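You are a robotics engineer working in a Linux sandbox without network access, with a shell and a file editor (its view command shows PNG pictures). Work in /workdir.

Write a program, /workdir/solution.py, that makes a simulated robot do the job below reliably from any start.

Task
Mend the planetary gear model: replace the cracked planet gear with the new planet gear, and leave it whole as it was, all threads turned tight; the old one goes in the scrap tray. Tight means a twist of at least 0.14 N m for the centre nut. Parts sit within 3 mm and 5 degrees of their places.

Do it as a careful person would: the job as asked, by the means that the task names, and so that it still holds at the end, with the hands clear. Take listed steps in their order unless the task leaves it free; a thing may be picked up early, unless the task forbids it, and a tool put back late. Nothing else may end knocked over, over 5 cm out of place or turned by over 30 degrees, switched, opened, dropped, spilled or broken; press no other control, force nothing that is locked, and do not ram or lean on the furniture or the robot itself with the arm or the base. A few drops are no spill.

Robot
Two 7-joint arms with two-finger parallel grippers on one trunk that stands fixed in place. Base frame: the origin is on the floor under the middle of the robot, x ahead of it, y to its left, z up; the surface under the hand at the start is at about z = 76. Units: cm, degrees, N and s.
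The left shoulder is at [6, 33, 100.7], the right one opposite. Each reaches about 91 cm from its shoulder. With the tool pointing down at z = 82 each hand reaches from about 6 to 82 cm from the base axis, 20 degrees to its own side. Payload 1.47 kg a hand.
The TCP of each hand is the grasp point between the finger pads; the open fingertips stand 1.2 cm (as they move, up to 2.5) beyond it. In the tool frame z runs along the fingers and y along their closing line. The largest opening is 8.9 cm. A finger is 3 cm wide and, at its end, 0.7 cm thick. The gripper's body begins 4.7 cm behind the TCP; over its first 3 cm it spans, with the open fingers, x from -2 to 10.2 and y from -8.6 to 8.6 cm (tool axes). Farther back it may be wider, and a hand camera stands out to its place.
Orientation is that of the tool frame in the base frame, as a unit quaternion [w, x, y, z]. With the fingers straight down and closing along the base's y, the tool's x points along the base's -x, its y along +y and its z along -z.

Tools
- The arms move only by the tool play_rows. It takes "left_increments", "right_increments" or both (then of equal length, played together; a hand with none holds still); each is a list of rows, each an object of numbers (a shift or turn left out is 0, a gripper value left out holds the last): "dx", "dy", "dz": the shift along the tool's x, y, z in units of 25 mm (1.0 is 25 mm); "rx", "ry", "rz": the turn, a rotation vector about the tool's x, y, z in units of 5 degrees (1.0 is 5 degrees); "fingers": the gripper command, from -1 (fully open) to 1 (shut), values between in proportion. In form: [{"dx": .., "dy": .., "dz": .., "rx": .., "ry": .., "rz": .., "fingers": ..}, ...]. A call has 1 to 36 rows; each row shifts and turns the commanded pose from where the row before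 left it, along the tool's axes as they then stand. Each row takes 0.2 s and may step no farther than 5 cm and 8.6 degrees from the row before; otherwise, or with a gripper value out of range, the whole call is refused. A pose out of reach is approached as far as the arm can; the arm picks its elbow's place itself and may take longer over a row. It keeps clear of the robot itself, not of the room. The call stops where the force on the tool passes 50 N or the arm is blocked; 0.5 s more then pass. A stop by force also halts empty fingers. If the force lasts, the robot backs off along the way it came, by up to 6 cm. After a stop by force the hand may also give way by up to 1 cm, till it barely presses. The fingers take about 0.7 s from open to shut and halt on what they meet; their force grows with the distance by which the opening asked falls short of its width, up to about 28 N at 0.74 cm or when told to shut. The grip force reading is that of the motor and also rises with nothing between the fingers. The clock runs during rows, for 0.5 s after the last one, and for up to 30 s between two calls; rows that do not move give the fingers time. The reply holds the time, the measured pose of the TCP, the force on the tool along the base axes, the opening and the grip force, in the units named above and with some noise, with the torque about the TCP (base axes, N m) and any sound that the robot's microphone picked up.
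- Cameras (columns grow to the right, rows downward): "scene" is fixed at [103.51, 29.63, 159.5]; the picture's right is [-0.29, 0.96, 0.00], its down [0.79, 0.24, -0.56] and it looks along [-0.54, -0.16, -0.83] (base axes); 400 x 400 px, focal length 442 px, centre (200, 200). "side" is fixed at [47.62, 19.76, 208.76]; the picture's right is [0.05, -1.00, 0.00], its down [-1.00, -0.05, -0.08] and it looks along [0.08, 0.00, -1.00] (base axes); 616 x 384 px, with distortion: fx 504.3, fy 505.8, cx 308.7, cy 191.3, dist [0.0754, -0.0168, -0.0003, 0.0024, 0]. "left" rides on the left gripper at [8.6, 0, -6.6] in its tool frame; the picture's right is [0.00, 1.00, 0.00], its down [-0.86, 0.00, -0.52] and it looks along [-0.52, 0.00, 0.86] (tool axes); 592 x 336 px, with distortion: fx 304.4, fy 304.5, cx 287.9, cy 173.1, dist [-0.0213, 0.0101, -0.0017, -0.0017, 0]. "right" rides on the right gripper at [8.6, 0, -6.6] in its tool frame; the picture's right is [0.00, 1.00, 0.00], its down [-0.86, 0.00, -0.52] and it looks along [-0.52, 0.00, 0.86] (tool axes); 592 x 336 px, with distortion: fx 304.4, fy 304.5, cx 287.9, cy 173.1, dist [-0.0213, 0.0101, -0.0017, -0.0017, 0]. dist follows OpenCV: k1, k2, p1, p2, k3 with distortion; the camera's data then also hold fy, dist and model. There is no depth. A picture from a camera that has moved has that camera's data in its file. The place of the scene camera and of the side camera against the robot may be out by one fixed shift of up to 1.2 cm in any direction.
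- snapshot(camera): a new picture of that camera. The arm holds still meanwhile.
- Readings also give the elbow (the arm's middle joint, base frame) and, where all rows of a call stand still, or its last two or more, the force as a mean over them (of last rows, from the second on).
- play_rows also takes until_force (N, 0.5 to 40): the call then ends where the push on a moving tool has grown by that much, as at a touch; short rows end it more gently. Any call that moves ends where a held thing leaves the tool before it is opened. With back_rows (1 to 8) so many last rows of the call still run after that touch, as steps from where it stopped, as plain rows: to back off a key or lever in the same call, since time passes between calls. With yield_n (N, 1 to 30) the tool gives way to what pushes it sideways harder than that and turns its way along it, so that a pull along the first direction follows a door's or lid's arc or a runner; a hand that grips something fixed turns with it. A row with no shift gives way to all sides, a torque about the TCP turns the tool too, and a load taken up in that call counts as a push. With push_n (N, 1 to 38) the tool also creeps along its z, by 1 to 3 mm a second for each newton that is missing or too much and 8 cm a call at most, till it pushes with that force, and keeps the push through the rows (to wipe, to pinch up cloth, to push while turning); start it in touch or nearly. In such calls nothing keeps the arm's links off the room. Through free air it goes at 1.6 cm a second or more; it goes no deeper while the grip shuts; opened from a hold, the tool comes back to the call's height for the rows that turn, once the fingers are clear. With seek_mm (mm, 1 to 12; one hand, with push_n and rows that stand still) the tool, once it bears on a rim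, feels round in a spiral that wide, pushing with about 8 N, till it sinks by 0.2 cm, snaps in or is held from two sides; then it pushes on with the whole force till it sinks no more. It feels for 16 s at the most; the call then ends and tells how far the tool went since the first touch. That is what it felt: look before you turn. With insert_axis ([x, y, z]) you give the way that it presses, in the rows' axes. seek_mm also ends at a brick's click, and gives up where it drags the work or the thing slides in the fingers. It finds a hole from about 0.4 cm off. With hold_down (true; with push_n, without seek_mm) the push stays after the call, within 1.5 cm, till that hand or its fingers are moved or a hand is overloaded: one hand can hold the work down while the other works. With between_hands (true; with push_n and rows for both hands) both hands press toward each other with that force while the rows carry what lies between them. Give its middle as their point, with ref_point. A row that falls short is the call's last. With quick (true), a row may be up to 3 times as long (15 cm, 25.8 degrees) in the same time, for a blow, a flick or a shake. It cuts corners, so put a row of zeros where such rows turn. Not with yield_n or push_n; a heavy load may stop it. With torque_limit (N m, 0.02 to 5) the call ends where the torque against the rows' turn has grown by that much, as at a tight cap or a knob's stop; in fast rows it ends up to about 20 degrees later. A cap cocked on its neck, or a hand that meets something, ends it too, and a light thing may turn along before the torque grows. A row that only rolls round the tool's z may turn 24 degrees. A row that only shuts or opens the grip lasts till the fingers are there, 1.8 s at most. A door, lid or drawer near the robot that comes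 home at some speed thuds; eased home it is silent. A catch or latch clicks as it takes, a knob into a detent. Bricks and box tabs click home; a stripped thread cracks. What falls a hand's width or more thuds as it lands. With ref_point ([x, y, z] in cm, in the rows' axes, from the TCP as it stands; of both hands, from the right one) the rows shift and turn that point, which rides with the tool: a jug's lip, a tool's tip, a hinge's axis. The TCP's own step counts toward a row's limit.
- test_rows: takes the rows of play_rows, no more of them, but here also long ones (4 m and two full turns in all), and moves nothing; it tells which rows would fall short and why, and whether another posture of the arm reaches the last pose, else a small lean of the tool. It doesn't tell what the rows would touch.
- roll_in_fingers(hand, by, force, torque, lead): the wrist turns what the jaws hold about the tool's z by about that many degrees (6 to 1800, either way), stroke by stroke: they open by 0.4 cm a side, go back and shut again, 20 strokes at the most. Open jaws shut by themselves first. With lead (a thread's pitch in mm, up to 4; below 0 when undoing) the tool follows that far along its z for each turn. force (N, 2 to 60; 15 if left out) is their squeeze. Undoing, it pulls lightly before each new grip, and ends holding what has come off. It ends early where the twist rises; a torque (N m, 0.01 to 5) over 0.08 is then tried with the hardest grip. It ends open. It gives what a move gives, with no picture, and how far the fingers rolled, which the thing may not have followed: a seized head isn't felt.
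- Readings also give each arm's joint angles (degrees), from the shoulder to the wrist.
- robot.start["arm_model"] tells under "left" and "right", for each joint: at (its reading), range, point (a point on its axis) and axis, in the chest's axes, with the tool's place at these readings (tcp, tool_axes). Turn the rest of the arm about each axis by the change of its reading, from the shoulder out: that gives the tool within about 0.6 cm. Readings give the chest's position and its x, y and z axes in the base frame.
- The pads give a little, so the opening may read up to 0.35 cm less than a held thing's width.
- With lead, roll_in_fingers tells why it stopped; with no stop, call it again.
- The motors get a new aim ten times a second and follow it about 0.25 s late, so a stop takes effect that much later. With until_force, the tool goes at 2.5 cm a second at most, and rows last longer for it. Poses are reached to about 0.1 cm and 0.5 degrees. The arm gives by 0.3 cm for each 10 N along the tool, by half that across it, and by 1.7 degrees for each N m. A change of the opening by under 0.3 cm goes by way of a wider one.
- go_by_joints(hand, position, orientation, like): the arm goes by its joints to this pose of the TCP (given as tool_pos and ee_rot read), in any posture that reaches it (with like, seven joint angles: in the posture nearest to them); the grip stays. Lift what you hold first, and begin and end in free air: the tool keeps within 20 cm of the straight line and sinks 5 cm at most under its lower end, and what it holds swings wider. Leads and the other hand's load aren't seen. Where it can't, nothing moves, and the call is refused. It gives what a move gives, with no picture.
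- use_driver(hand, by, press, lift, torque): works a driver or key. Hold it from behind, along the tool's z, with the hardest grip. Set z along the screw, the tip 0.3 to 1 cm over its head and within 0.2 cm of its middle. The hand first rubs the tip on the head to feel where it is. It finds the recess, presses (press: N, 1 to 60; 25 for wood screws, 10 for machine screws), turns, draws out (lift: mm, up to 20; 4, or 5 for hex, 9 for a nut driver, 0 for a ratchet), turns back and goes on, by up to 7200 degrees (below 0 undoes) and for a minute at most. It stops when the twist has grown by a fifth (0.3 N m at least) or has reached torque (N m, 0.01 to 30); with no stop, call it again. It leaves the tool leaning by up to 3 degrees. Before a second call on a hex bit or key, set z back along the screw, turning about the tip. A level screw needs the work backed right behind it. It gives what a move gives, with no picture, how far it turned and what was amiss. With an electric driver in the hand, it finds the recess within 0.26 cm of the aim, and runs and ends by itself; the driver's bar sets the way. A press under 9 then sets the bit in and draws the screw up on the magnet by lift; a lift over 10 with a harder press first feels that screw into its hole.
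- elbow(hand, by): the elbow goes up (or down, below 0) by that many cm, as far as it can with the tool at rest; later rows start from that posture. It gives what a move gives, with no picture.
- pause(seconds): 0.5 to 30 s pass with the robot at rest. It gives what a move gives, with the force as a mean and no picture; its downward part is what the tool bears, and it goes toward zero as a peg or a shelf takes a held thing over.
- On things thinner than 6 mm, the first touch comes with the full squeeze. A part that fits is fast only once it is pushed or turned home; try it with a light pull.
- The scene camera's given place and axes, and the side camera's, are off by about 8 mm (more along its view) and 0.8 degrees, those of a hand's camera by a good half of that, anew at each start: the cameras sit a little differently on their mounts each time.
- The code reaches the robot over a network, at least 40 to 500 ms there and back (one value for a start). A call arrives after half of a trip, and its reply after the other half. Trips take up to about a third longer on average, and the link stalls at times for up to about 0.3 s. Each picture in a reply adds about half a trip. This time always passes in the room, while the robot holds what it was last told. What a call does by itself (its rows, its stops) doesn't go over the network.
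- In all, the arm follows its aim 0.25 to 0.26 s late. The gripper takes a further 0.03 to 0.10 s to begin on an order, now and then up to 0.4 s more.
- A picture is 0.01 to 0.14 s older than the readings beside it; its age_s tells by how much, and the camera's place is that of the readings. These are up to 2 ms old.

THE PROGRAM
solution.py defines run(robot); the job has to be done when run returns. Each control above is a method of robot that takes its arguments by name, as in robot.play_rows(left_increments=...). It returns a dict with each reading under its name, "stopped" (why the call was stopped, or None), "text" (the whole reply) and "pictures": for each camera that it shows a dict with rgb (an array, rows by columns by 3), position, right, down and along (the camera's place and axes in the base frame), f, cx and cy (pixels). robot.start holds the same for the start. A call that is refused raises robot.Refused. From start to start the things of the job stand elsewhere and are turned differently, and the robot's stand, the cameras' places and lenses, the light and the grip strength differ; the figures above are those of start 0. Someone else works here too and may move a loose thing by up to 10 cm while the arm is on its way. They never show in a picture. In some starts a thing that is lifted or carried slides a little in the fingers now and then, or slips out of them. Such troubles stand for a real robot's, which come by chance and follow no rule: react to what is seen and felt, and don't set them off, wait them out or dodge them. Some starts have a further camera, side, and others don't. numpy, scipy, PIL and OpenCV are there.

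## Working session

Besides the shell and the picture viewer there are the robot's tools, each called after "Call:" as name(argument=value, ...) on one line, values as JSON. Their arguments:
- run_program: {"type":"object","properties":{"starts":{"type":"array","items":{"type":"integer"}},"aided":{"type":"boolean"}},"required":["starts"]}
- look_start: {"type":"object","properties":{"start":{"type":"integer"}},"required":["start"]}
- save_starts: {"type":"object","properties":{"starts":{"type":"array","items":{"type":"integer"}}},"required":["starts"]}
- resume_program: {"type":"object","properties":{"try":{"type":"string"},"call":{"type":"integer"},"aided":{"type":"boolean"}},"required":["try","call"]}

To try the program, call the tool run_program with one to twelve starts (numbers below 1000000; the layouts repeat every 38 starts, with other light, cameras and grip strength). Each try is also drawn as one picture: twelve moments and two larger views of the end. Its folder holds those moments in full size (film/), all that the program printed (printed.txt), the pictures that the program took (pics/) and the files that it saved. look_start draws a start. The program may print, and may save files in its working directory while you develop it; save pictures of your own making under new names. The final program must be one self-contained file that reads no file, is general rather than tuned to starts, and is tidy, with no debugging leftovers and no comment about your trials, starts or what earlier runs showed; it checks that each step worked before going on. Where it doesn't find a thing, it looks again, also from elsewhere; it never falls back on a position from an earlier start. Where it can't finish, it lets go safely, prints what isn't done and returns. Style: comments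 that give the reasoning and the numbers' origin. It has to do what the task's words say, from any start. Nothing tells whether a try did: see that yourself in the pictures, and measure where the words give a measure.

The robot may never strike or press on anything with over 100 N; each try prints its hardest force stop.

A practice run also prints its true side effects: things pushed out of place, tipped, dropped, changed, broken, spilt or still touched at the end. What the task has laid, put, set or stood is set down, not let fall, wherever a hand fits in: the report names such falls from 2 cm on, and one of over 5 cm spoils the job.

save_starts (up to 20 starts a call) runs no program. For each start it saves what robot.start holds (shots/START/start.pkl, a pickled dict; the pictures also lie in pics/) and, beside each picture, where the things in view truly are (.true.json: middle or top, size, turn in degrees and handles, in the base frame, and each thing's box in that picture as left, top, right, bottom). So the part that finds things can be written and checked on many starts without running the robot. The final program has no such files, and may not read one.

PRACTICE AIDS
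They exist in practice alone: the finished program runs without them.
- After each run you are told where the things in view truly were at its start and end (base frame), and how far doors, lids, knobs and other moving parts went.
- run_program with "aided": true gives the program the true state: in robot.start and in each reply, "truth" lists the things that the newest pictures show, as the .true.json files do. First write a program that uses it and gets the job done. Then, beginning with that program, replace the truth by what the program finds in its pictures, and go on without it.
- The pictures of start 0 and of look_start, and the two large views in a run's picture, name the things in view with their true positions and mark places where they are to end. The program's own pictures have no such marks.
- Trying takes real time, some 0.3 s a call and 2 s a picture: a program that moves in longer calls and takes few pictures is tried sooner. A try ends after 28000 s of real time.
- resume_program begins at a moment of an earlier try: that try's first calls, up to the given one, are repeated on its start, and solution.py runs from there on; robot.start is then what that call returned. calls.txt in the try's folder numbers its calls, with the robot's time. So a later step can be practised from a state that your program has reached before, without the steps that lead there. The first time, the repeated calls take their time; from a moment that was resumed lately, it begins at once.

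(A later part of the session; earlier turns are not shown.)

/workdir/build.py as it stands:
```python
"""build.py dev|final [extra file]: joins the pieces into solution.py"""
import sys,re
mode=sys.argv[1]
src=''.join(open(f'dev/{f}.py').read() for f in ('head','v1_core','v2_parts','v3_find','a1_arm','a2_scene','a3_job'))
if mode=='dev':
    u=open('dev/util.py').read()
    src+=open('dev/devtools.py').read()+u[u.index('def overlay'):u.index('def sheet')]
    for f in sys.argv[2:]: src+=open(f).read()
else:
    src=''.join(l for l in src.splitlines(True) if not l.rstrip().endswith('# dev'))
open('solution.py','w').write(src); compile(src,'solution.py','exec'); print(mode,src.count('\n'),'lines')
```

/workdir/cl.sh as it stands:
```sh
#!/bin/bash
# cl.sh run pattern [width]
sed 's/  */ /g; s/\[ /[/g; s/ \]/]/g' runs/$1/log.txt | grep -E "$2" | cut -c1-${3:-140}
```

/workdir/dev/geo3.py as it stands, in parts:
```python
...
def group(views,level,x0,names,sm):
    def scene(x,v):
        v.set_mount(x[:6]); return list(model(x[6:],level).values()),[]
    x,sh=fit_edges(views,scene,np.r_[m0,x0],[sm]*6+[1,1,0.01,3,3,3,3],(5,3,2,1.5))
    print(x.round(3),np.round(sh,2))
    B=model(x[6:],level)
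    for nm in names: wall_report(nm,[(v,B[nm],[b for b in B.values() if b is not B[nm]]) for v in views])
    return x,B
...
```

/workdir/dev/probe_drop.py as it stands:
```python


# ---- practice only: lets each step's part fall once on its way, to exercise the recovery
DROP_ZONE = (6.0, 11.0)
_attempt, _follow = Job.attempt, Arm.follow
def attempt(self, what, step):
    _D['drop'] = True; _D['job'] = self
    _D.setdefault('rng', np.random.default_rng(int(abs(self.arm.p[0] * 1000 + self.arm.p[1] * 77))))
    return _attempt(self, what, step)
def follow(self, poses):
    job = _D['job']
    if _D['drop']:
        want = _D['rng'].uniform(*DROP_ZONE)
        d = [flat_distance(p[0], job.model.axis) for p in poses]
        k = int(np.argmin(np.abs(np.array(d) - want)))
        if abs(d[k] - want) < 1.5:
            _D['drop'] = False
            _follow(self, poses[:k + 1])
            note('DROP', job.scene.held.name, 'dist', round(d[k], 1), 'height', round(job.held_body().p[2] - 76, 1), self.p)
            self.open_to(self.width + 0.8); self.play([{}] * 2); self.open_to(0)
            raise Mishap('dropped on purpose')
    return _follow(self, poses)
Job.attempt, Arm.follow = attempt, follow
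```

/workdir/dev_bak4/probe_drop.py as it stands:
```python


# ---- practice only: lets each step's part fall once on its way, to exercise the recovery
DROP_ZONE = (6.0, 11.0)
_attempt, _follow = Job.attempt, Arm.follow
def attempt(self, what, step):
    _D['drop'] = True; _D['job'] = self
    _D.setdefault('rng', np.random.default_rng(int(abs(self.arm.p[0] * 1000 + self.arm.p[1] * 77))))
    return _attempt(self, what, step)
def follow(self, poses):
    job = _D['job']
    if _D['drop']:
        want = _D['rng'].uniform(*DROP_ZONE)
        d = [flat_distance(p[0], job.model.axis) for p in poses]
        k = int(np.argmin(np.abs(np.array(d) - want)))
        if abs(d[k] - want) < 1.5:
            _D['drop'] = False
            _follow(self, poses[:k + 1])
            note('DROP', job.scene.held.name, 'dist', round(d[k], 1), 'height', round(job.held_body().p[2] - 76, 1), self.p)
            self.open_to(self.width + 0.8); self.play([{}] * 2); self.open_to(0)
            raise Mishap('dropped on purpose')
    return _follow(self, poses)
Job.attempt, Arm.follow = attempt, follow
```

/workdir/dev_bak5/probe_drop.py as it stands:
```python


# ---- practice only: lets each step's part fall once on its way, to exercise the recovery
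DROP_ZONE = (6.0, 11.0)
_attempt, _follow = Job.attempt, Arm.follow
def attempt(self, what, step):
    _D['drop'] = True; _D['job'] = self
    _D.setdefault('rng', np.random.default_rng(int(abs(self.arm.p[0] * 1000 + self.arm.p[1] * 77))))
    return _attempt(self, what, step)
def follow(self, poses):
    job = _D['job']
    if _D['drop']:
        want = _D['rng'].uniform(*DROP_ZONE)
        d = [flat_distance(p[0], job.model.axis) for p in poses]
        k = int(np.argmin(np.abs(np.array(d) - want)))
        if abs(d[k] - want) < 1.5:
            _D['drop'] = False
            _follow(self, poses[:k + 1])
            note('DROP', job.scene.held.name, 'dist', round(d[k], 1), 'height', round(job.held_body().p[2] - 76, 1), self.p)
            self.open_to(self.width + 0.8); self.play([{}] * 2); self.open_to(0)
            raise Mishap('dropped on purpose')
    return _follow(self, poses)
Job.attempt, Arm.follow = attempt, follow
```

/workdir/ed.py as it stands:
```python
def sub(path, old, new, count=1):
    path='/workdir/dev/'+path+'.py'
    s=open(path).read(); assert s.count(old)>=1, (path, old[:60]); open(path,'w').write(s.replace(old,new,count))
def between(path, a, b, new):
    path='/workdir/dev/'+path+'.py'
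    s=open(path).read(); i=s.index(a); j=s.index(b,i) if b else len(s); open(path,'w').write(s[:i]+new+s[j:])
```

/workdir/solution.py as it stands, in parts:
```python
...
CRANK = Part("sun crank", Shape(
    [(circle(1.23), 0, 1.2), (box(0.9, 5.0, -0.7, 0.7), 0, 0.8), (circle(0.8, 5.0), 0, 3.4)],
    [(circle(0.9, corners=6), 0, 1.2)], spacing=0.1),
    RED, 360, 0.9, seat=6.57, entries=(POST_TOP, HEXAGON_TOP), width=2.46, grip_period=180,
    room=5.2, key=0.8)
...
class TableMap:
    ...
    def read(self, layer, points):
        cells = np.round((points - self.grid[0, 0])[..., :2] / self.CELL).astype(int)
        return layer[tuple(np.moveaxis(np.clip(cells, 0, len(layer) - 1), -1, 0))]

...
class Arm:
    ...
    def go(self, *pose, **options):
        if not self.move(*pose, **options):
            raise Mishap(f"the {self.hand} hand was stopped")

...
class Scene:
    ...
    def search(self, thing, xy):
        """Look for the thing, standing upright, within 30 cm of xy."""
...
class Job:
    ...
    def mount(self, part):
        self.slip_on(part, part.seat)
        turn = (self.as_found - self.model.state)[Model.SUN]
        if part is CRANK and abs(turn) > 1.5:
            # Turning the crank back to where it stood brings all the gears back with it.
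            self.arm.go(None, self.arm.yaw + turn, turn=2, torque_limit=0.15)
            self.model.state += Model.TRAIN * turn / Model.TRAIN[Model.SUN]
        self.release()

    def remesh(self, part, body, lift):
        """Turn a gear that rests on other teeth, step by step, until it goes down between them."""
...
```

```bash
cd /workdir; python - <<'E'
from ed import *
sub('a3_job','''        if part is CRANK and abs(turn) > 1.5:
            # Turning the crank back to where it stood brings all the gears back with it.
            self.arm.go(None, self.arm.yaw + turn, turn=2, torque_limit=0.15)
''','''        if part is CRANK and abs(turn) > 1.5:
            # Turning the crank back to where it stood brings all the gears back with it.
            # It goes 3.5 degrees beyond and returns, to take up its play on the hexagon.
            yaw = self.arm.yaw + turn
            for beyond in (3.5 * np.sign(turn), 0):
                self.arm.go(None, yaw + beyond, turn=2, rest=2, torque_limit=0.15)
''')
E
sed -i 's/^DROP_ZONE = .*/DROP_ZONE = (1.5, 14.0)/' dev/probe_drop.py
python build.py dev dev/probe_drop.py
cat > crank.sh <<'E'
#!/bin/bash
for d in runs/$1*; do python - "$d" <<'P'
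import sys,re
d=sys.argv[1]; L=open(d+'/log.txt').read().split('\n')
def st(l): return [float(v) for v in re.search(r'\[(.*?)\]',l).group(1).split()]
try:
    sv=[l for l in L if l.startswith('survey')][-1]; a=[float(v) for v in re.findall(r'\[(.*?)\]',sv)[1].split()]
    i=[k for k,l in enumerate(L) if '===== putting the sun crank' in l][0]; j=[k for k,l in enumerate(L) if '===== putting the crank collar' in l][0]
    ms=[st(l) for l in L[i:j] if l.strip().startswith('model')]
    cf=[l for l in L[i:j] if 'confirm sun crank' in l][-1]
    last=[st(l) for l in L[j:] if l.strip().startswith('model')][-1]
    print(d[5:], 'before %.1f after %.1f'%(ms[-2][6]-a[6], ms[-1][6]-a[6]), 'crank vs sun %.1f'%(float(re.search(r'\] (\S+)',cf).group(1))-ms[-1][3]-ms[-1][6]), 'end %.1f'%(last[6]-a[6]))
except Exception as e: print(d, 'n/a')
P
done
E
chmod +x crank.sh
```

```text
dev 2088 lines
```

Call:
run_program(starts=[112,113,114,115,116,117,118,119,120,121,122,123])

```text
start 112: the program ran to its end; ended at 1232 s after 455 calls; force stops 0; side effects: none; picture: runs/037_start112/film.png
truly, at the start (base frame, cm): planet carrier middle [61.8, 21.0, 80.3], turned -90.0 degrees; sun gear middle [61.8, 21.0, 81.3], turned -90.0 degrees; planet gear middle [57.9, -3.7, 77.2], turned -180.0 degrees; planet gear middle [64.7, 22.7, 80.0], turned -42.0 degrees; planet gear middle [58.9, 22.7, 80.1], turned 174.0 degrees; three-armed spider middle [61.8, 20.1, 81.7], turned -90.0 degrees; sun crank middle [63.8, 19.8, 84.2], turned -30.0 degrees; crank collar middle [61.8, 21.0, 84.3], turned -90.0 degrees; centre nut middle [61.8, 21.0, 85.6], turned -90.0 degrees; cracked planet gear middle [61.8, 17.6, 80.0], turned 102.0 degrees; scrap tray top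 [66.1, 42.1, 76.4], turned -55.0 degrees; dust cloth middle [51.2, -25.2, 76.1]
truly, at the end (base frame, cm): planet carrier middle [62.9, 20.3, 80.3], turned -110.0 degrees; sun gear middle [62.9, 20.3, 81.3], turned -163.0 degrees; planet gear middle [57.9, -3.7, 77.2], turned -180.0 degrees; planet gear middle [66.2, 20.9, 80.1], turned -19.0 degrees; planet gear middle [60.7, 22.9, 80.1], turned -163.0 degrees; three-armed spider middle [61.3, 16.6, 81.6], turned -110.0 degrees; sun crank middle [47.3, 19.9, 77.7], turned 127.0 degrees; crank collar middle [56.2, 33.2, 76.5], turned -103.0 degrees; centre nut middle [55.7, 9.0, 76.7], turned 133.0 degrees; cracked planet gear middle [61.7, 17.2, 80.0], turned 125.0 degrees; scrap tray top [66.1, 42.1, 76.4], turned -55.0 degrees; planetary gear board middle [62.1, 20.4, 81.0], turned -95.0 degrees; scrap tray middle [66.1, 42.1, 77.5], turned -55.0 degrees; dust cloth middle [51.2, -25.2, 76.1]
While taking the centre nut off: dropped on purpose; trying again.
While taking the crank collar off: dropped on purpose; trying again.
While taking the sun crank off: dropped on purpose; trying again.
While taking the sun crank off: the left hand was stopped; trying again.
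While taking the spider off: dropped on purpose; trying again.
While taking the spider off: the left hand was stopped; trying again.
While taking the spider off: the left hand was stopped; trying again.
While taking the spider off: the left hand was stopped; trying again.
While taking the spider off: the left hand was stopped; trying again.
While taking the spider off: the left hand was stopped; trying again.
While taking the spider off: the left hand was stopped; trying again.
While taking the spider off: the left hand was stopped; trying again.
While taking the spider off: the left hand was stopped; trying again.
While taking the spider off: the left hand was stopped; trying again.
While taking the spider off: the left hand was stopped; trying again.
While taking the spider off: the left hand was stopped; trying again.
Stopped because taking the spider off did not succeed.
Not done: taking the spider off; scrapping the cracked gear; putting the new planet gear on; putting the spider on; putting the sun crank on; putting the crank collar on; screwing the nut on; checking that the cracked gear is still in the tray.

start 113: the program ran to its end; ended at 439 s after 234 calls; force stops 0; side effects: none; picture: runs/037_start113/film.png
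truly, at the start (base frame, cm): planet carrier middle [56.8, 26.0, 80.3], turned -90.0 degrees; sun gear middle [56.8, 26.0, 81.3], turned -90.0 degrees; planet gear middle [41.9, 12.4, 77.2], turned -172.0 degrees; planet gear middle [59.7, 27.7, 80.0], turned -42.0 degrees; planet gear middle [53.9, 27.7, 80.1], turned 174.0 degrees; three-armed spider middle [56.8, 25.1, 81.7], turned -90.0 degrees; sun crank middle [58.8, 24.8, 84.2], turned -30.0 degrees; crank collar middle [56.8, 26.0, 84.3], turned -90.0 degrees; centre nut middle [56.8, 26.0, 85.6], turned -90.0 degrees; cracked planet gear middle [56.8, 22.6, 80.0], turned 102.0 degrees; scrap tray top [65.5, 45.5, 76.4], turned -122.0 degrees; scrap tray middle [65.5, 45.5, 77.5], turned -122.0 degrees; planetary gear board middle [56.0, 26.0, 81.0], turned -90.0 degrees
truly, at the end (base frame, cm): planet carrier middle [56.6, 26.1, 80.3], turned -90.0 degrees; sun gear middle [56.6, 26.1, 81.3], turned -90.0 degrees; planet gear middle [41.9, 12.4, 77.2], turned -172.0 degrees; planet gear middle [59.5, 27.8, 80.0], turned -42.0 degrees; planet gear middle [53.6, 27.8, 80.1], turned 174.0 degrees; three-armed spider middle [56.6, 25.3, 81.7], turned -90.0 degrees; sun crank middle [58.6, 25.0, 84.2], turned -30.0 degrees; crank collar middle [59.7, 23.9, 79.8], turned 161.0 degrees; centre nut middle [69.2, 30.4, 76.7], turned 30.0 degrees; cracked planet gear middle [56.6, 22.8, 80.0], turned 103.0 degrees; scrap tray top [65.5, 45.5, 76.4], turned -122.0 degrees; dust cloth middle [46.2, -20.2, 76.1]
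truly, parts that move: cam crank turns from 0 (shut) to 360 (open) degrees: -0 at the start, -0 to -0 on the way, -0 at the end
While taking the centre nut off: dropped on purpose; trying again.
While taking the crank collar off: dropped on purpose; trying again.
Stopped because the crank collar is nowhere to be seen.
Not done: taking the crank collar off; taking the sun crank off; taking the spider off; scrapping the cracked gear; putting the new planet gear on; putting the spider on; putting the sun crank on; putting the crank collar on; screwing the nut on; checking that the cracked gear is still in the tray.

start 114: the program ran to its end; ended at 3133 s after 1246 calls; force stops 0; side effects: none; picture: runs/037_start114/film.png
truly, at the start (base frame, cm): planet carrier middle [61.8, 16.0, 80.3], turned -90.0 degrees; sun gear middle [61.8, 16.0, 81.3], turned -90.0 degrees; planet gear middle [60.1, -5.0, 77.2], turned 108.0 degrees; planet gear middle [64.7, 17.7, 80.0], turned -42.0 degrees; planet gear middle [58.9, 17.7, 80.1], turned 174.0 degrees; three-armed spider middle [61.8, 15.1, 81.7], turned -90.0 degrees; sun crank middle [63.8, 14.8, 84.2], turned -30.0 degrees; crank collar middle [61.8, 16.0, 84.3], turned -90.0 degrees; centre nut middle [61.8, 16.0, 85.6], turned -90.0 degrees; cracked planet gear middle [61.8, 12.6, 80.0], turned 102.0 degrees; scrap tray top [75.2, 37.6, 76.4], turned -65.0 degrees; planetary gear board middle [61.0, 16.0, 81.0], turned -90.0 degrees; dust cloth middle [51.2, -30.2, 76.1]
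truly, at the end (base frame, cm): planet carrier middle [61.6, 16.0, 80.3], turned -91.0 degrees; sun gear middle [61.6, 16.0, 81.3], turned -89.0 degrees; planet gear middle [61.6, 12.6, 80.0], turned -116.0 degrees; planet gear middle [64.6, 17.6, 80.0], turned -44.0 degrees; planet gear middle [58.7, 17.8, 80.1], turned 172.0 degrees; three-armed spider middle [61.6, 15.1, 81.7], turned -91.0 degrees; sun crank middle [63.7, 14.8, 84.2], turned -29.0 degrees; crank collar middle [61.6, 16.0, 84.3], turned -106.0 degrees; centre nut middle [61.6, 16.0, 85.6], turned -92.0 degrees; cracked planet gear middle [75.2, 37.8, 77.5], turned 64.0 degrees; scrap tray top [75.2, 37.6, 76.4], turned -65.0 degrees; scrap tray middle [75.2, 37.6, 77.5], turned -65.0 degrees; planetary gear board middle [60.8, 16.0, 81.0], turned -91.0 degrees; dust cloth middle [51.2, -30.2, 76.1]
While taking the centre nut off: dropped on purpose; trying again.
While taking the crank collar off: dropped on purpose; trying again.
While taking the sun crank off: dropped on purpose; trying again.
While taking the spider off: dropped on purpose; trying again.
While taking the spider off: the left hand was stopped; trying again.
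While taking the spider off: the left hand was stopped; trying again.
While taking the spider off: the left hand was stopped; trying again.
While scrapping the cracked gear: dropped on purpose; trying again.
While putting the new planet gear on: dropped on purpose; trying again.
While putting the spider on: dropped on purpose; trying again.
While putting the spider on: the left hand was stopped; trying again.
While putting the sun crank on: dropped on purpose; trying again.
While putting the crank collar on: dropped on purpose; trying again.
While screwing the nut on: dropped on purpose; trying again.
The gear model is mended.

start 115: the program ran to its end; ended at 493 s after 244 calls; force stops 0; side effects: none; picture: runs/037_start115/film.png
truly, at the start (base frame, cm): planet carrier middle [71.8, 16.0, 80.3], turned -90.0 degrees; sun gear middle [71.8, 16.0, 81.3], turned -90.0 degrees; planet gear middle [70.8, -12.3, 77.2], turned 156.0 degrees; planet gear middle [74.7, 17.7, 80.0], turned -42.0 degrees; planet gear middle [68.9, 17.7, 80.1], turned 174.0 degrees; three-armed spider middle [71.8, 15.2, 81.7], turned -90.0 degrees; sun crank middle [73.8, 14.8, 84.2], turned -30.0 degrees; crank collar middle [71.8, 16.0, 84.3], turned -90.0 degrees; centre nut middle [71.8, 16.0, 85.6], turned -90.0 degrees; cracked planet gear middle [71.8, 12.6, 80.0], turned 102.0 degrees; scrap tray top [74.6, 37.0, 76.4], turned -90.0 degrees
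truly, at the end (base frame, cm): planet carrier middle [71.7, 16.0, 80.3], turned -90.0 degrees; sun gear middle [71.7, 15.9, 81.3], turned -90.0 degrees; planet gear middle [70.8, -12.3, 77.2], turned 156.0 degrees; planet gear middle [74.6, 17.6, 80.0], turned -42.0 degrees; planet gear middle [68.8, 17.6, 80.1], turned 174.0 degrees; three-armed spider middle [71.7, 15.1, 81.7], turned -90.0 degrees; sun crank middle [73.8, 14.8, 84.2], turned -30.0 degrees; crank collar middle [69.9, -16.7, 77.2], turned 107.0 degrees; centre nut middle [65.5, 30.2, 76.7], turned 148.0 degrees; cracked planet gear middle [71.7, 12.6, 80.1], turned 102.0 degrees; scrap tray top [74.6, 37.0, 76.4], turned -90.0 degrees; dust cloth middle [61.2, -30.1, 76.1]
While taking the centre nut off: dropped on purpose; trying again.
While taking the crank collar off: dropped on purpose; trying again.
Stopped because the crank collar is nowhere to be seen.
Not done: taking the crank collar off; taking the sun crank off; taking the spider off; scrapping the cracked gear; putting the new planet gear on; putting the spider on; putting the sun crank on; putting the crank collar on; screwing the nut on; checking that the cracked gear is still in the tray.

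start 116: the program ran to its end; ended at 2689 s after 1060 calls; force stops 0; side effects: planet nut on the floor; picture: runs/037_start116/film.png
truly, at the start (base frame, cm): planet carrier middle [61.8, 26.0, 80.3], turned -90.0 degrees; sun gear middle [61.8, 26.0, 81.3], turned -90.0 degrees; planet gear middle [70.6, 10.5, 77.2], turned -146.0 degrees; planet gear middle [64.7, 27.7, 80.0], turned -42.0 degrees; planet gear middle [58.9, 27.7, 80.1], turned 174.0 degrees; three-armed spider middle [61.8, 25.1, 81.7], turned -90.0 degrees; sun crank middle [63.8, 24.8, 84.2], turned -30.0 degrees; crank collar middle [61.8, 26.0, 84.3], turned -90.0 degrees; centre nut middle [61.8, 26.0, 85.6], turned -90.0 degrees; cracked planet gear middle [61.8, 22.6, 80.0], turned 102.0 degrees; scrap tray top [77.4, 38.7, 76.4], turned -83.0 degrees; planetary gear board middle [61.0, 26.0, 81.0], turned -90.0 degrees; dust cloth middle [51.2, -20.2, 76.1]
truly, at the end (base frame, cm): planet carrier middle [61.8, 27.3, 80.3], turned -87.0 degrees; sun gear middle [61.8, 27.3, 81.3], turned -86.0 degrees; planet gear middle [62.0, 23.9, 80.0], turned 152.0 degrees; planet gear middle [64.7, 29.1, 80.0], turned -40.0 degrees; planet gear middle [58.8, 28.8, 80.1], turned 176.0 degrees; three-armed spider middle [62.5, 27.7, 81.7], turned 33.0 degrees; sun crank middle [63.9, 26.3, 84.2], turned -26.0 degrees; crank collar middle [61.8, 27.3, 84.3], turned 124.0 degrees; centre nut middle [42.3, 24.8, 0.7], turned 95.0 degrees; cracked planet gear middle [76.0, 38.7, 77.5], turned 111.0 degrees; scrap tray top [77.5, 38.7, 76.4], turned -82.0 degrees; dust cloth middle [51.2, -20.2, 76.1]
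While taking the centre nut off: dropped on purpose; trying again.
While taking the crank collar off: dropped on purpose; trying again.
While taking the sun crank off: dropped on purpose; trying again.
While taking the sun crank off: the left hand was stopped; trying again.
While taking the spider off: the model has been moved; trying again.
While taking the spider off: dropped on purpose; trying again.
While scrapping the cracked gear: dropped on purpose; trying again.
While scrapping the cracked gear: the left hand was stopped; trying again.
While scrapping the cracked gear: the left hand was stopped; trying again.
While putting the new planet gear on: dropped on purpose; trying again.
While putting the spider on: dropped on purpose; trying again.
While putting the sun crank on: dropped on purpose; trying again.
While putting the sun crank on: the sun crank needs another grip; trying again.
While putting the crank collar on: dropped on purpose; trying again.
While screwing the nut on: dropped on purpose; trying again.
Stopped because the centre nut is nowhere to be seen.
Not done: screwing the nut on; checking that the cracked gear is still in the tray.

start 117: the program ran to its end; ended at 2613 s after 1128 calls; force stops 0; side effects: none; picture: runs/037_start117/film.png
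truly, at the start (base frame, cm): planet carrier middle [66.8, 21.0, 80.3], turned -90.0 degrees; sun gear middle [66.8, 21.0, 81.3], turned -90.0 degrees; planet gear middle [75.8, -3.7, 77.2], turned -51.0 degrees; planet gear middle [69.7, 22.7, 80.0], turned -42.0 degrees; planet gear middle [63.9, 22.7, 80.1], turned 174.0 degrees; three-armed spider middle [66.8, 20.1, 81.7], turned -90.0 degrees; sun crank middle [68.8, 19.8, 84.2], turned -30.0 degrees; crank collar middle [66.8, 21.0, 84.3], turned -90.0 degrees; centre nut middle [66.8, 21.0, 85.6], turned -90.0 degrees; cracked planet gear middle [66.8, 17.6, 80.0], turned 102.0 degrees; scrap tray top [74.0, 44.5, 76.4], turned -64.0 degrees; dust cloth middle [56.2, -25.2, 76.1]; planetary gear board middle [66.0, 21.0, 81.0], turned -90.0 degrees
truly, at the end (base frame, cm): planet carrier middle [66.8, 21.0, 80.3], turned -91.0 degrees; sun gear middle [66.8, 21.0, 81.3], turned -91.0 degrees; planet gear middle [66.8, 17.6, 80.0], turned -139.0 degrees; planet gear middle [69.8, 22.6, 80.0], turned -43.0 degrees; planet gear middle [63.9, 22.7, 80.1], turned 172.0 degrees; three-armed spider middle [67.6, 21.4, 81.7], turned 29.0 degrees; sun crank middle [68.9, 19.8, 84.2], turned -31.0 degrees; crank collar middle [66.8, 21.0, 84.3], turned 101.0 degrees; centre nut middle [66.8, 21.0, 85.6], turned -90.0 degrees; cracked planet gear middle [74.0, 44.5, 77.5], turned 48.0 degrees; scrap tray top [74.0, 44.5, 76.4], turned -64.0 degrees; scrap tray middle [74.0, 44.5, 77.5], turned -64.0 degrees; planetary gear board middle [66.0, 21.0, 81.0], turned -91.0 degrees; dust cloth middle [56.2, -25.2, 76.1]
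truly, parts that move: cam crank turns from 0 (shut) to 360 (open) degrees: -0 at the start, -0 to -0 on the way, -0 at the end; cam follower slides from -40 (shut) to 12 (open) mm: -0.6 at the start, -0.6 to -0.6 on the way, -0.6 at the end
While taking the centre nut off: dropped on purpose; trying again.
While taking the crank collar off: dropped on purpose; trying again.
While taking the sun crank off: dropped on purpose; trying again.
While taking the spider off: dropped on purpose; trying again.
While taking the spider off: the left hand was stopped; trying again.
While taking the spider off: the left hand was stopped; trying again.
While taking the spider off: the left hand was stopped; trying again.
While taking the spider off: the left hand was stopped; trying again.
While taking the spider off: the left hand was stopped; trying again.
While taking the spider off: the left hand was stopped; trying again.
While scrapping the cracked gear: dropped on purpose; trying again.
While putting the new planet gear on: the fingers missed the new planet gear; trying again.
While putting the new planet gear on: the new planet gear needs another grip; trying again.
While putting the new planet gear on: dropped on purpose; trying again.
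While putting the new planet gear on: the new planet gear has slid in the fingers; trying again.
While putting the spider on: dropped on purpose; trying again.
While putting the sun crank on: dropped on purpose; trying again.
While putting the crank collar on: dropped on purpose; trying again.
While screwing the nut on: dropped on purpose; trying again.
The gear model is mended.

start 118: the program ran to its end; ended at 3779 s after 2002 calls; force stops 0; side effects: none; picture: runs/037_start118/film.png
truly, at the start (base frame, cm): planet carrier middle [66.8, 21.0, 80.3], turned -90.0 degrees; sun gear middle [66.8, 21.0, 81.3], turned -90.0 degrees; planet gear middle [55.9, 2.6, 77.2], turned -27.0 degrees; planet gear middle [69.7, 22.7, 80.0], turned -42.0 degrees; planet gear middle [63.9, 22.7, 80.1], turned 174.0 degrees; three-armed spider middle [66.8, 20.1, 81.7], turned -90.0 degrees; sun crank middle [68.8, 19.8, 84.2], turned -30.0 degrees; crank collar middle [66.8, 21.0, 84.3], turned -90.0 degrees; centre nut middle [66.8, 21.0, 85.6], turned -90.0 degrees; cracked planet gear middle [66.8, 17.6, 80.0], turned 102.0 degrees; scrap tray top [66.9, 44.0, 76.4], turned -120.0 degrees; dust cloth middle [56.2, -25.2, 76.1]; planetary gear board middle [66.0, 21.0, 81.0], turned -90.0 degrees
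truly, at the end (base frame, cm): planet carrier middle [66.9, 21.1, 80.3], turned -89.0 degrees; sun gear middle [66.9, 21.1, 81.3], turned -84.0 degrees; planet gear middle [66.9, 17.7, 80.0], turned 100.0 degrees; planet gear middle [69.8, 22.8, 80.0], turned -44.0 degrees; planet gear middle [63.9, 22.7, 80.1], turned 172.0 degrees; three-armed spider middle [66.9, 20.2, 81.7], turned -90.0 degrees; sun crank middle [69.0, 20.2, 84.2], turned -22.0 degrees; crank collar middle [66.9, 21.1, 84.3], turned 106.0 degrees; centre nut middle [66.9, 21.1, 85.5], turned -91.0 degrees; cracked planet gear middle [66.9, 44.2, 77.5], turned 99.0 degrees; scrap tray top [66.9, 44.0, 76.4], turned -120.0 degrees; planetary gear board middle [66.1, 21.1, 81.0], turned -90.0 degrees; scrap tray middle [66.9, 44.0, 77.5], turned -120.0 degrees; dust cloth middle [56.2, -25.2, 76.1]
truly, parts that move: cam crank turns from 0 (shut) to 360 (open) degrees: -0 at the start, -0 to -0 on the way, -0 at the end; cam follower slides from -40 (shut) to 12 (open) mm: -0.6 at the start, -0.6 to -0.6 on the way, -0.6 at the end
While taking the centre nut off: dropped on purpose; trying again.
While taking the crank collar off: dropped on purpose; trying again.
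While taking the sun crank off: dropped on purpose; trying again.
While taking the spider off: dropped on purpose; trying again.
While scrapping the cracked gear: dropped on purpose; trying again.
While putting the new planet gear on: dropped on purpose; trying again.
While putting the spider on: dropped on purpose; trying again.
While putting the spider on: the left hand was stopped; trying again.
While putting the spider on: the left hand was stopped; trying again.
While putting the spider on: the left hand was stopped; trying again.
While putting the spider on: the left hand was stopped; trying again.
While putting the spider on: the left hand was stopped; trying again.
While putting the spider on: the left hand was stopped; trying again.
While putting the sun crank on: dropped on purpose; trying again.
While putting the sun crank on: the model has been moved; trying again.
While putting the crank collar on: dropped on purpose; trying again.
While screwing the nut on: dropped on purpose; trying again.
While screwing the nut on: the nut does not come tight; trying again.
While screwing the nut on: the centre nut binds on its shaft; trying again.
While screwing the nut on: the centre nut binds on its shaft; trying again.
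While screwing the nut on: the centre nut binds on its shaft; trying again.
While screwing the nut on: the centre nut binds on its shaft; trying again.
While screwing the nut on: the centre nut binds on its shaft; trying again.
While screwing the nut on: the centre nut binds on its shaft; trying again.
While screwing the nut on: the centre nut binds on its shaft; trying again.
While screwing the nut on: the centre nut binds on its shaft; trying again.
While screwing the nut on: the centre nut binds on its shaft; trying again.
Stopped because screwing the nut on did not succeed.
Not done: screwing the nut on; checking that the cracked gear is still in the tray.

start 119: the program ran to its end; ended at 726 s after 330 calls; force stops 0; side effects: none; picture: runs/037_start119/film.png
truly, at the start (base frame, cm): planet carrier middle [66.8, 16.0, 80.3], turned -90.0 degrees; sun gear middle [66.8, 16.0, 81.3], turned -90.0 degrees; planet gear middle [63.1, -9.5, 77.2], turned -61.0 degrees; planet gear middle [69.7, 17.7, 80.0], turned -42.0 degrees; planet gear middle [63.9, 17.7, 80.1], turned 174.0 degrees; three-armed spider middle [66.8, 15.1, 81.7], turned -90.0 degrees; sun crank middle [68.8, 14.8, 84.2], turned -30.0 degrees; crank collar middle [66.8, 16.0, 84.3], turned -90.0 degrees; centre nut middle [66.8, 16.0, 85.6], turned -90.0 degrees; cracked planet gear middle [66.8, 12.6, 80.0], turned 102.0 degrees; scrap tray top [73.0, 36.3, 76.4], turned -70.0 degrees; dust cloth middle [56.2, -30.2, 76.1]; planetary gear board middle [66.0, 16.0, 81.0], turned -90.0 degrees
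truly, at the end (base frame, cm): planet carrier middle [66.5, 16.0, 80.3], turned -90.0 degrees; sun gear middle [66.5, 16.0, 81.3], turned -89.0 degrees; planet gear middle [63.1, -9.5, 77.2], turned -61.0 degrees; planet gear middle [69.5, 17.7, 80.1], turned -42.0 degrees; planet gear middle [63.6, 17.7, 80.0], turned 175.0 degrees; three-armed spider middle [66.5, 15.2, 81.7], turned -90.0 degrees; sun crank middle [49.4, 11.3, 77.0], turned 92.0 degrees; crank collar middle [64.6, 14.7, 80.1], turned -72.0 degrees; centre nut middle [62.1, 28.0, 76.7], turned 146.0 degrees; cracked planet gear middle [66.6, 12.6, 80.0], turned 103.0 degrees; scrap tray top [73.0, 36.3, 76.4], turned -70.0 degrees; planetary gear board middle [65.7, 16.0, 81.0], turned -90.0 degrees; scrap tray middle [73.0, 36.3, 77.5], turned -70.0 degrees; dust cloth middle [56.2, -30.2, 76.1]
While taking the centre nut off: the centre nut does not come off; trying again.
While taking the centre nut off: dropped on purpose; trying again.
While taking the crank collar off: dropped on purpose; trying again.
While taking the crank collar off: the left hand was stopped; trying again.
While taking the crank collar off: the left hand was stopped; trying again.
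While taking the crank collar off: the left hand was stopped; trying again.
While taking the crank collar off: the left hand was stopped; trying again.
While taking the crank collar off: the left hand was stopped; trying again.
While taking the crank collar off: the left hand was stopped; trying again.
While taking the crank collar off: the left hand was stopped; trying again.
While taking the crank collar off: the left hand was stopped; trying again.
While taking the crank collar off: the left hand was stopped; trying again.
While taking the crank collar off: the fingers missed the crank collar; trying again.
While taking the crank collar off: the fingers missed the crank collar; trying again.
Stopped because taking the crank collar off did not succeed.
Not done: taking the crank collar off; taking the sun crank off; taking the spider off; scrapping the cracked gear; putting the new planet gear on; putting the spider on; putting the sun crank on; putting the crank collar on; screwing the nut on; checking that the cracked gear is still in the tray.

start 120: the program ran to its end; ended at 3027 s after 1058 calls; force stops 0; side effects: none; picture: runs/037_start120/film.png
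truly, at the start (base frame, cm): planet carrier middle [71.8, 26.0, 80.3], turned -90.0 degrees; sun gear middle [71.8, 26.0, 81.3], turned -90.0 degrees; planet gear middle [69.0, 0.5, 77.2], turned 140.0 degrees; planet gear middle [74.7, 27.7, 80.0], turned -42.0 degrees; planet gear middle [68.9, 27.7, 80.1], turned 174.0 degrees; three-armed spider middle [71.8, 25.1, 81.7], turned -90.0 degrees; sun crank middle [73.8, 24.8, 84.2], turned -30.0 degrees; crank collar middle [71.8, 26.0, 84.3], turned -90.0 degrees; centre nut middle [71.8, 26.0, 85.6], turned -90.0 degrees; cracked planet gear middle [71.8, 22.6, 80.0], turned 102.0 degrees; scrap tray top [77.7, 46.0, 76.4], turned -100.0 degrees; dust cloth middle [61.2, -20.2, 76.1]
truly, at the end (base frame, cm): planet carrier middle [72.0, 25.5, 80.3], turned -90.0 degrees; sun gear middle [72.0, 25.5, 81.3], turned -89.0 degrees; planet gear middle [72.0, 22.1, 80.0], turned -17.0 degrees; planet gear middle [74.9, 27.2, 80.0], turned -41.0 degrees; planet gear middle [69.0, 27.1, 80.1], turned 175.0 degrees; three-armed spider middle [72.7, 25.9, 81.7], turned 31.0 degrees; sun crank middle [74.0, 24.3, 84.2], turned -29.0 degrees; crank collar middle [69.1, 38.5, 76.5], turned 2.0 degrees; centre nut middle [57.1, 17.8, 76.7], turned 46.0 degrees; cracked planet gear middle [76.0, 45.7, 77.5], turned 107.0 degrees; scrap tray top [77.7, 46.0, 76.4], turned -100.0 degrees; scrap tray middle [77.7, 46.0, 77.5], turned -100.0 degrees; planetary gear board middle [71.2, 25.5, 81.0], turned -90.0 degrees
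truly, parts that move: cam crank turns from 0 (shut) to 360 (open) degrees: -0 at the start, -0 to -0 on the way, -0 at the end; cam follower slides from -40 (shut) to 12 (open) mm: -0.6 at the start, -0.6 to -0.6 on the way, -0.6 at the end
While taking the centre nut off: dropped on purpose; trying again.
While taking the crank collar off: dropped on purpose; trying again.
While taking the sun crank off: dropped on purpose; trying again.
While taking the sun crank off: the part has left the fingers; trying again.
While taking the spider off: dropped on purpose; trying again.
While taking the spider off: the left hand was stopped; trying again.
While scrapping the cracked gear: dropped on purpose; trying again.
While putting the new planet gear on: the model has been moved; trying again.
While putting the new planet gear on: the fingers missed the new planet gear; trying again.
While putting the new planet gear on: the new planet gear needs another grip; trying again.
While putting the new planet gear on: dropped on purpose; trying again.
While putting the spider on: dropped on purpose; trying again.
While putting the sun crank on: the sun crank needs another grip; trying again.
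While putting the sun crank on: dropped on purpose; trying again.
While putting the crank collar on: the left hand was stopped; trying again.
While putting the crank collar on: the left hand was stopped; trying again.
While putting the crank collar on: the left hand was stopped; trying again.
While putting the crank collar on: the left hand was stopped; trying again.
While putting the crank collar on: the left hand was stopped; trying again.
While putting the crank collar on: the left hand was stopped; trying again.
While putting the crank collar on: the left hand was stopped; trying again.
While putting the crank collar on: the left hand was stopped; trying again.
While putting the crank collar on: the left hand was stopped; trying again.
While putting the crank collar on: the left hand was stopped; trying again.
While putting the crank collar on: the left hand was stopped; trying again.
While putting the crank collar on: the left hand was stopped; trying again.
Stopped because putting the crank collar on did not succeed.
Not done: putting the crank collar on; screwing the nut on; checking that the cracked gear is still in the tray.

start 121: the program ran to its end; ended at 696 s after 344 calls; force stops 0; side effects: none; picture: runs/037_start121/film.png
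truly, at the start (base frame, cm): planet carrier middle [61.8, 16.0, 80.3], turned -90.0 degrees; sun gear middle [61.8, 16.0, 81.3], turned -90.0 degrees; planet gear middle [60.4, 0.3, 77.2], turned -144.0 degrees; planet gear middle [64.7, 17.7, 80.0], turned -42.0 degrees; planet gear middle [58.9, 17.7, 80.1], turned 174.0 degrees; three-armed spider middle [61.8, 15.2, 81.7], turned -90.0 degrees; sun crank middle [63.8, 14.8, 84.2], turned -30.0 degrees; crank collar middle [61.8, 16.0, 84.3], turned -90.0 degrees; centre nut middle [61.8, 16.0, 85.6], turned -90.0 degrees; cracked planet gear middle [61.8, 12.6, 80.0], turned 102.0 degrees; scrap tray top [69.7, 38.8, 76.4], turned -75.0 degrees
truly, at the end (base frame, cm): 
While taking the centre nut off: dropped on purpose; trying again.
While taking the crank collar off: dropped on purpose; trying again.
While taking the sun crank off: dropped on purpose; trying again.
While taking the sun crank off: the left hand was stopped; trying again.
While taking the sun crank off: the left hand was stopped; trying again.
While taking the sun crank off: the left hand was stopped; trying again.
While taking the sun crank off: the left hand was stopped; trying again.
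While taking the sun crank off: the left hand was stopped; trying again.
While taking the sun crank off: the left hand was stopped; trying again.
While taking the sun crank off: the left hand was stopped; trying again.
While taking the sun crank off: the left hand was stopped; trying again.
While taking the sun crank off: the left hand was stopped; trying again.
While taking the sun crank off: the left hand was stopped; trying again.
While taking the sun crank off: the left hand was stopped; trying again.
Stopped because taking the sun crank off did not succeed.
Not done: taking the sun crank off; taking the spider off; scrapping the cracked gear; putting the new planet gear on; putting the spider on; putting the sun crank on; putting the crank collar on; screwing the nut on; checking that the cracked gear is still in the tray.

start 122: the program ran to its end; ended at 661 s after 319 calls; force stops 0; side effects: planet board was pushed out of place; picture: runs/037_start122/film.png
truly, at the start (base frame, cm): planet carrier middle [61.8, 16.0, 80.3], turned -90.0 degrees; sun gear middle [61.8, 16.0, 81.3], turned -90.0 degrees; planet gear middle [61.3, -1.6, 77.2], turned 6.0 degrees; planet gear middle [64.7, 17.7, 80.0], turned -42.0 degrees; planet gear middle [58.9, 17.7, 80.1], turned 174.0 degrees; three-armed spider middle [61.8, 15.1, 81.7], turned -90.0 degrees; sun crank middle [63.8, 14.8, 84.2], turned -30.0 degrees; crank collar middle [61.8, 16.0, 84.3], turned -90.0 degrees; centre nut middle [61.8, 16.0, 85.6], turned -90.0 degrees; cracked planet gear middle [61.8, 12.6, 80.0], turned 102.0 degrees; scrap tray top [73.7, 36.9, 76.4], turned -78.0 degrees; dust cloth middle [51.2, -30.2, 76.1]; planetary gear board middle [61.0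, 16.0, 81.0], turned -90.0 degrees
truly, at the end (base frame, cm): planet carrier middle [46.7, 1.8, 80.3], turned 44.0 degrees; sun gear middle [46.7, 1.8, 81.3], turned 54.0 degrees; planet gear middle [61.3, -1.6, 77.2], turned 6.0 degrees; planet gear middle [43.5, 2.7, 80.0], turned 84.0 degrees; planet gear middle [47.6, -1.5, 80.0], turned -60.0 degrees; three-armed spider middle [47.3, 2.4, 81.7], turned 44.0 degrees; sun crank middle [58.3, 0.4, 79.9], turned 168.0 degrees; crank collar middle [66.4, 1.7, 76.5], turned 46.0 degrees; centre nut middle [47.6, 26.4, 76.7], turned 113.0 degrees; cracked planet gear middle [49.1, 4.1, 80.0], turned -132.0 degrees; scrap tray top [73.7, 36.9, 76.4], turned -78.0 degrees; planetary gear board middle [47.2, 1.1, 81.0], turned 41.0 degrees; dust cloth middle [51.2, -30.2, 76.1]
While taking the centre nut off: dropped on purpose; trying again.
While taking the crank collar off: dropped on purpose; trying again.
While taking the sun crank off: dropped on purpose; trying again.
While taking the sun crank off: the left hand was stopped; trying again.
While taking the sun crank off: the left hand was stopped; trying again.
While taking the sun crank off: the left hand was stopped; trying again.
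While taking the sun crank off: the left hand was stopped; trying again.
While taking the sun crank off: the left hand was stopped; trying again.
While taking the sun crank off: the left hand was stopped; trying again.
While taking the sun crank off: the left hand was stopped; trying again.
While taking the sun crank off: the left hand was stopped; trying again.
While taking the sun crank off: the left hand was stopped; trying again.
While taking the sun crank off: the left hand was stopped; trying again.
While taking the sun crank off: the left hand was stopped; trying again.
Stopped because taking the sun crank off did not succeed.
Not done: taking the sun crank off; taking the spider off; scrapping the cracked gear; putting the new planet gear on; putting the spider on; putting the sun crank on; putting the crank collar on; screwing the nut on; checking that the cracked gear is still in the tray.

start 123: the program ran to its end; ended at 2280 s after 923 calls; force stops 0; side effects: none; picture: runs/037_start123/film.png
truly, at the start (base frame, cm): planet carrier middle [66.8, 16.0, 80.3], turned -90.0 degrees; sun gear middle [66.8, 16.0, 81.3], turned -90.0 degrees; planet gear middle [60.3, -9.9, 77.2], turned -10.0 degrees; planet gear middle [69.7, 17.7, 80.0], turned -42.0 degrees; planet gear middle [63.9, 17.7, 80.1], turned 174.0 degrees; three-armed spider middle [66.8, 15.2, 81.7], turned -90.0 degrees; sun crank middle [68.8, 14.8, 84.2], turned -30.0 degrees; crank collar middle [66.8, 16.0, 84.3], turned -90.0 degrees; centre nut middle [66.8, 16.0, 85.6], turned -90.0 degrees; cracked planet gear middle [66.8, 12.6, 80.0], turned 102.0 degrees; scrap tray top [65.6, 35.6, 76.4], turned -67.0 degrees; scrap tray middle [65.6, 35.6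, 77.5], turned -67.0 degrees; dust cloth middle [56.2, -30.1, 76.1]; planetary gear board middle [66.0, 16.0, 81.0], turned -90.0 degrees
truly, at the end (base frame, cm): planet carrier middle [66.6, 12.9, 80.3], turned -88.0 degrees; sun gear middle [66.6, 12.9, 81.3], turned -90.0 degrees; planet gear middle [66.7, 9.5, 80.1], turned 106.0 degrees; planet gear middle [69.4, 14.7, 80.1], turned -39.0 degrees; planet gear middle [63.6, 14.4, 80.1], turned 178.0 degrees; three-armed spider middle [67.3, 13.3, 81.7], turned 33.0 degrees; sun crank middle [77.3, 11.1, 78.0], turned -171.0 degrees; crank collar middle [53.3, 6.9, 76.5], turned -82.0 degrees; centre nut middle [53.3, 25.3, 76.7], turned -130.0 degrees; cracked planet gear middle [61.4, 30.0, 77.5], turned 29.0 degrees; scrap tray top [60.7, 30.3, 76.4], turned -116.0 degrees; dust cloth middle [56.2, -30.1, 76.1]
While taking the centre nut off: dropped on purpose; trying again.
While taking the crank collar off: dropped on purpose; trying again.
While taking the sun crank off: dropped on purpose; trying again.
While taking the spider off: dropped on purpose; trying again.
While taking the spider off: the left hand was stopped; trying again.
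While taking the spider off: the left hand was stopped; trying again.
While taking the spider off: the left hand was stopped; trying again.
While scrapping the cracked gear: dropped on purpose; trying again.
While putting the new planet gear on: dropped on purpose; trying again.
While putting the spider on: dropped on purpose; trying again.
While putting the sun crank on: the fingers missed the sun crank; trying again.
While putting the sun crank on: the sun crank needs another grip; trying again.
While putting the sun crank on: dropped on purpose; trying again.
While putting the sun crank on: the fingers missed the sun crank; trying again.
While putting the sun crank on: the left hand was stopped; trying again.
While putting the sun crank on: the model has been moved; trying again.
Stopped because the sun crank is nowhere to be seen.
Not done: putting the sun crank on; putting the crank collar on; screwing the nut on; checking that the cracked gear is still in the tray.
```

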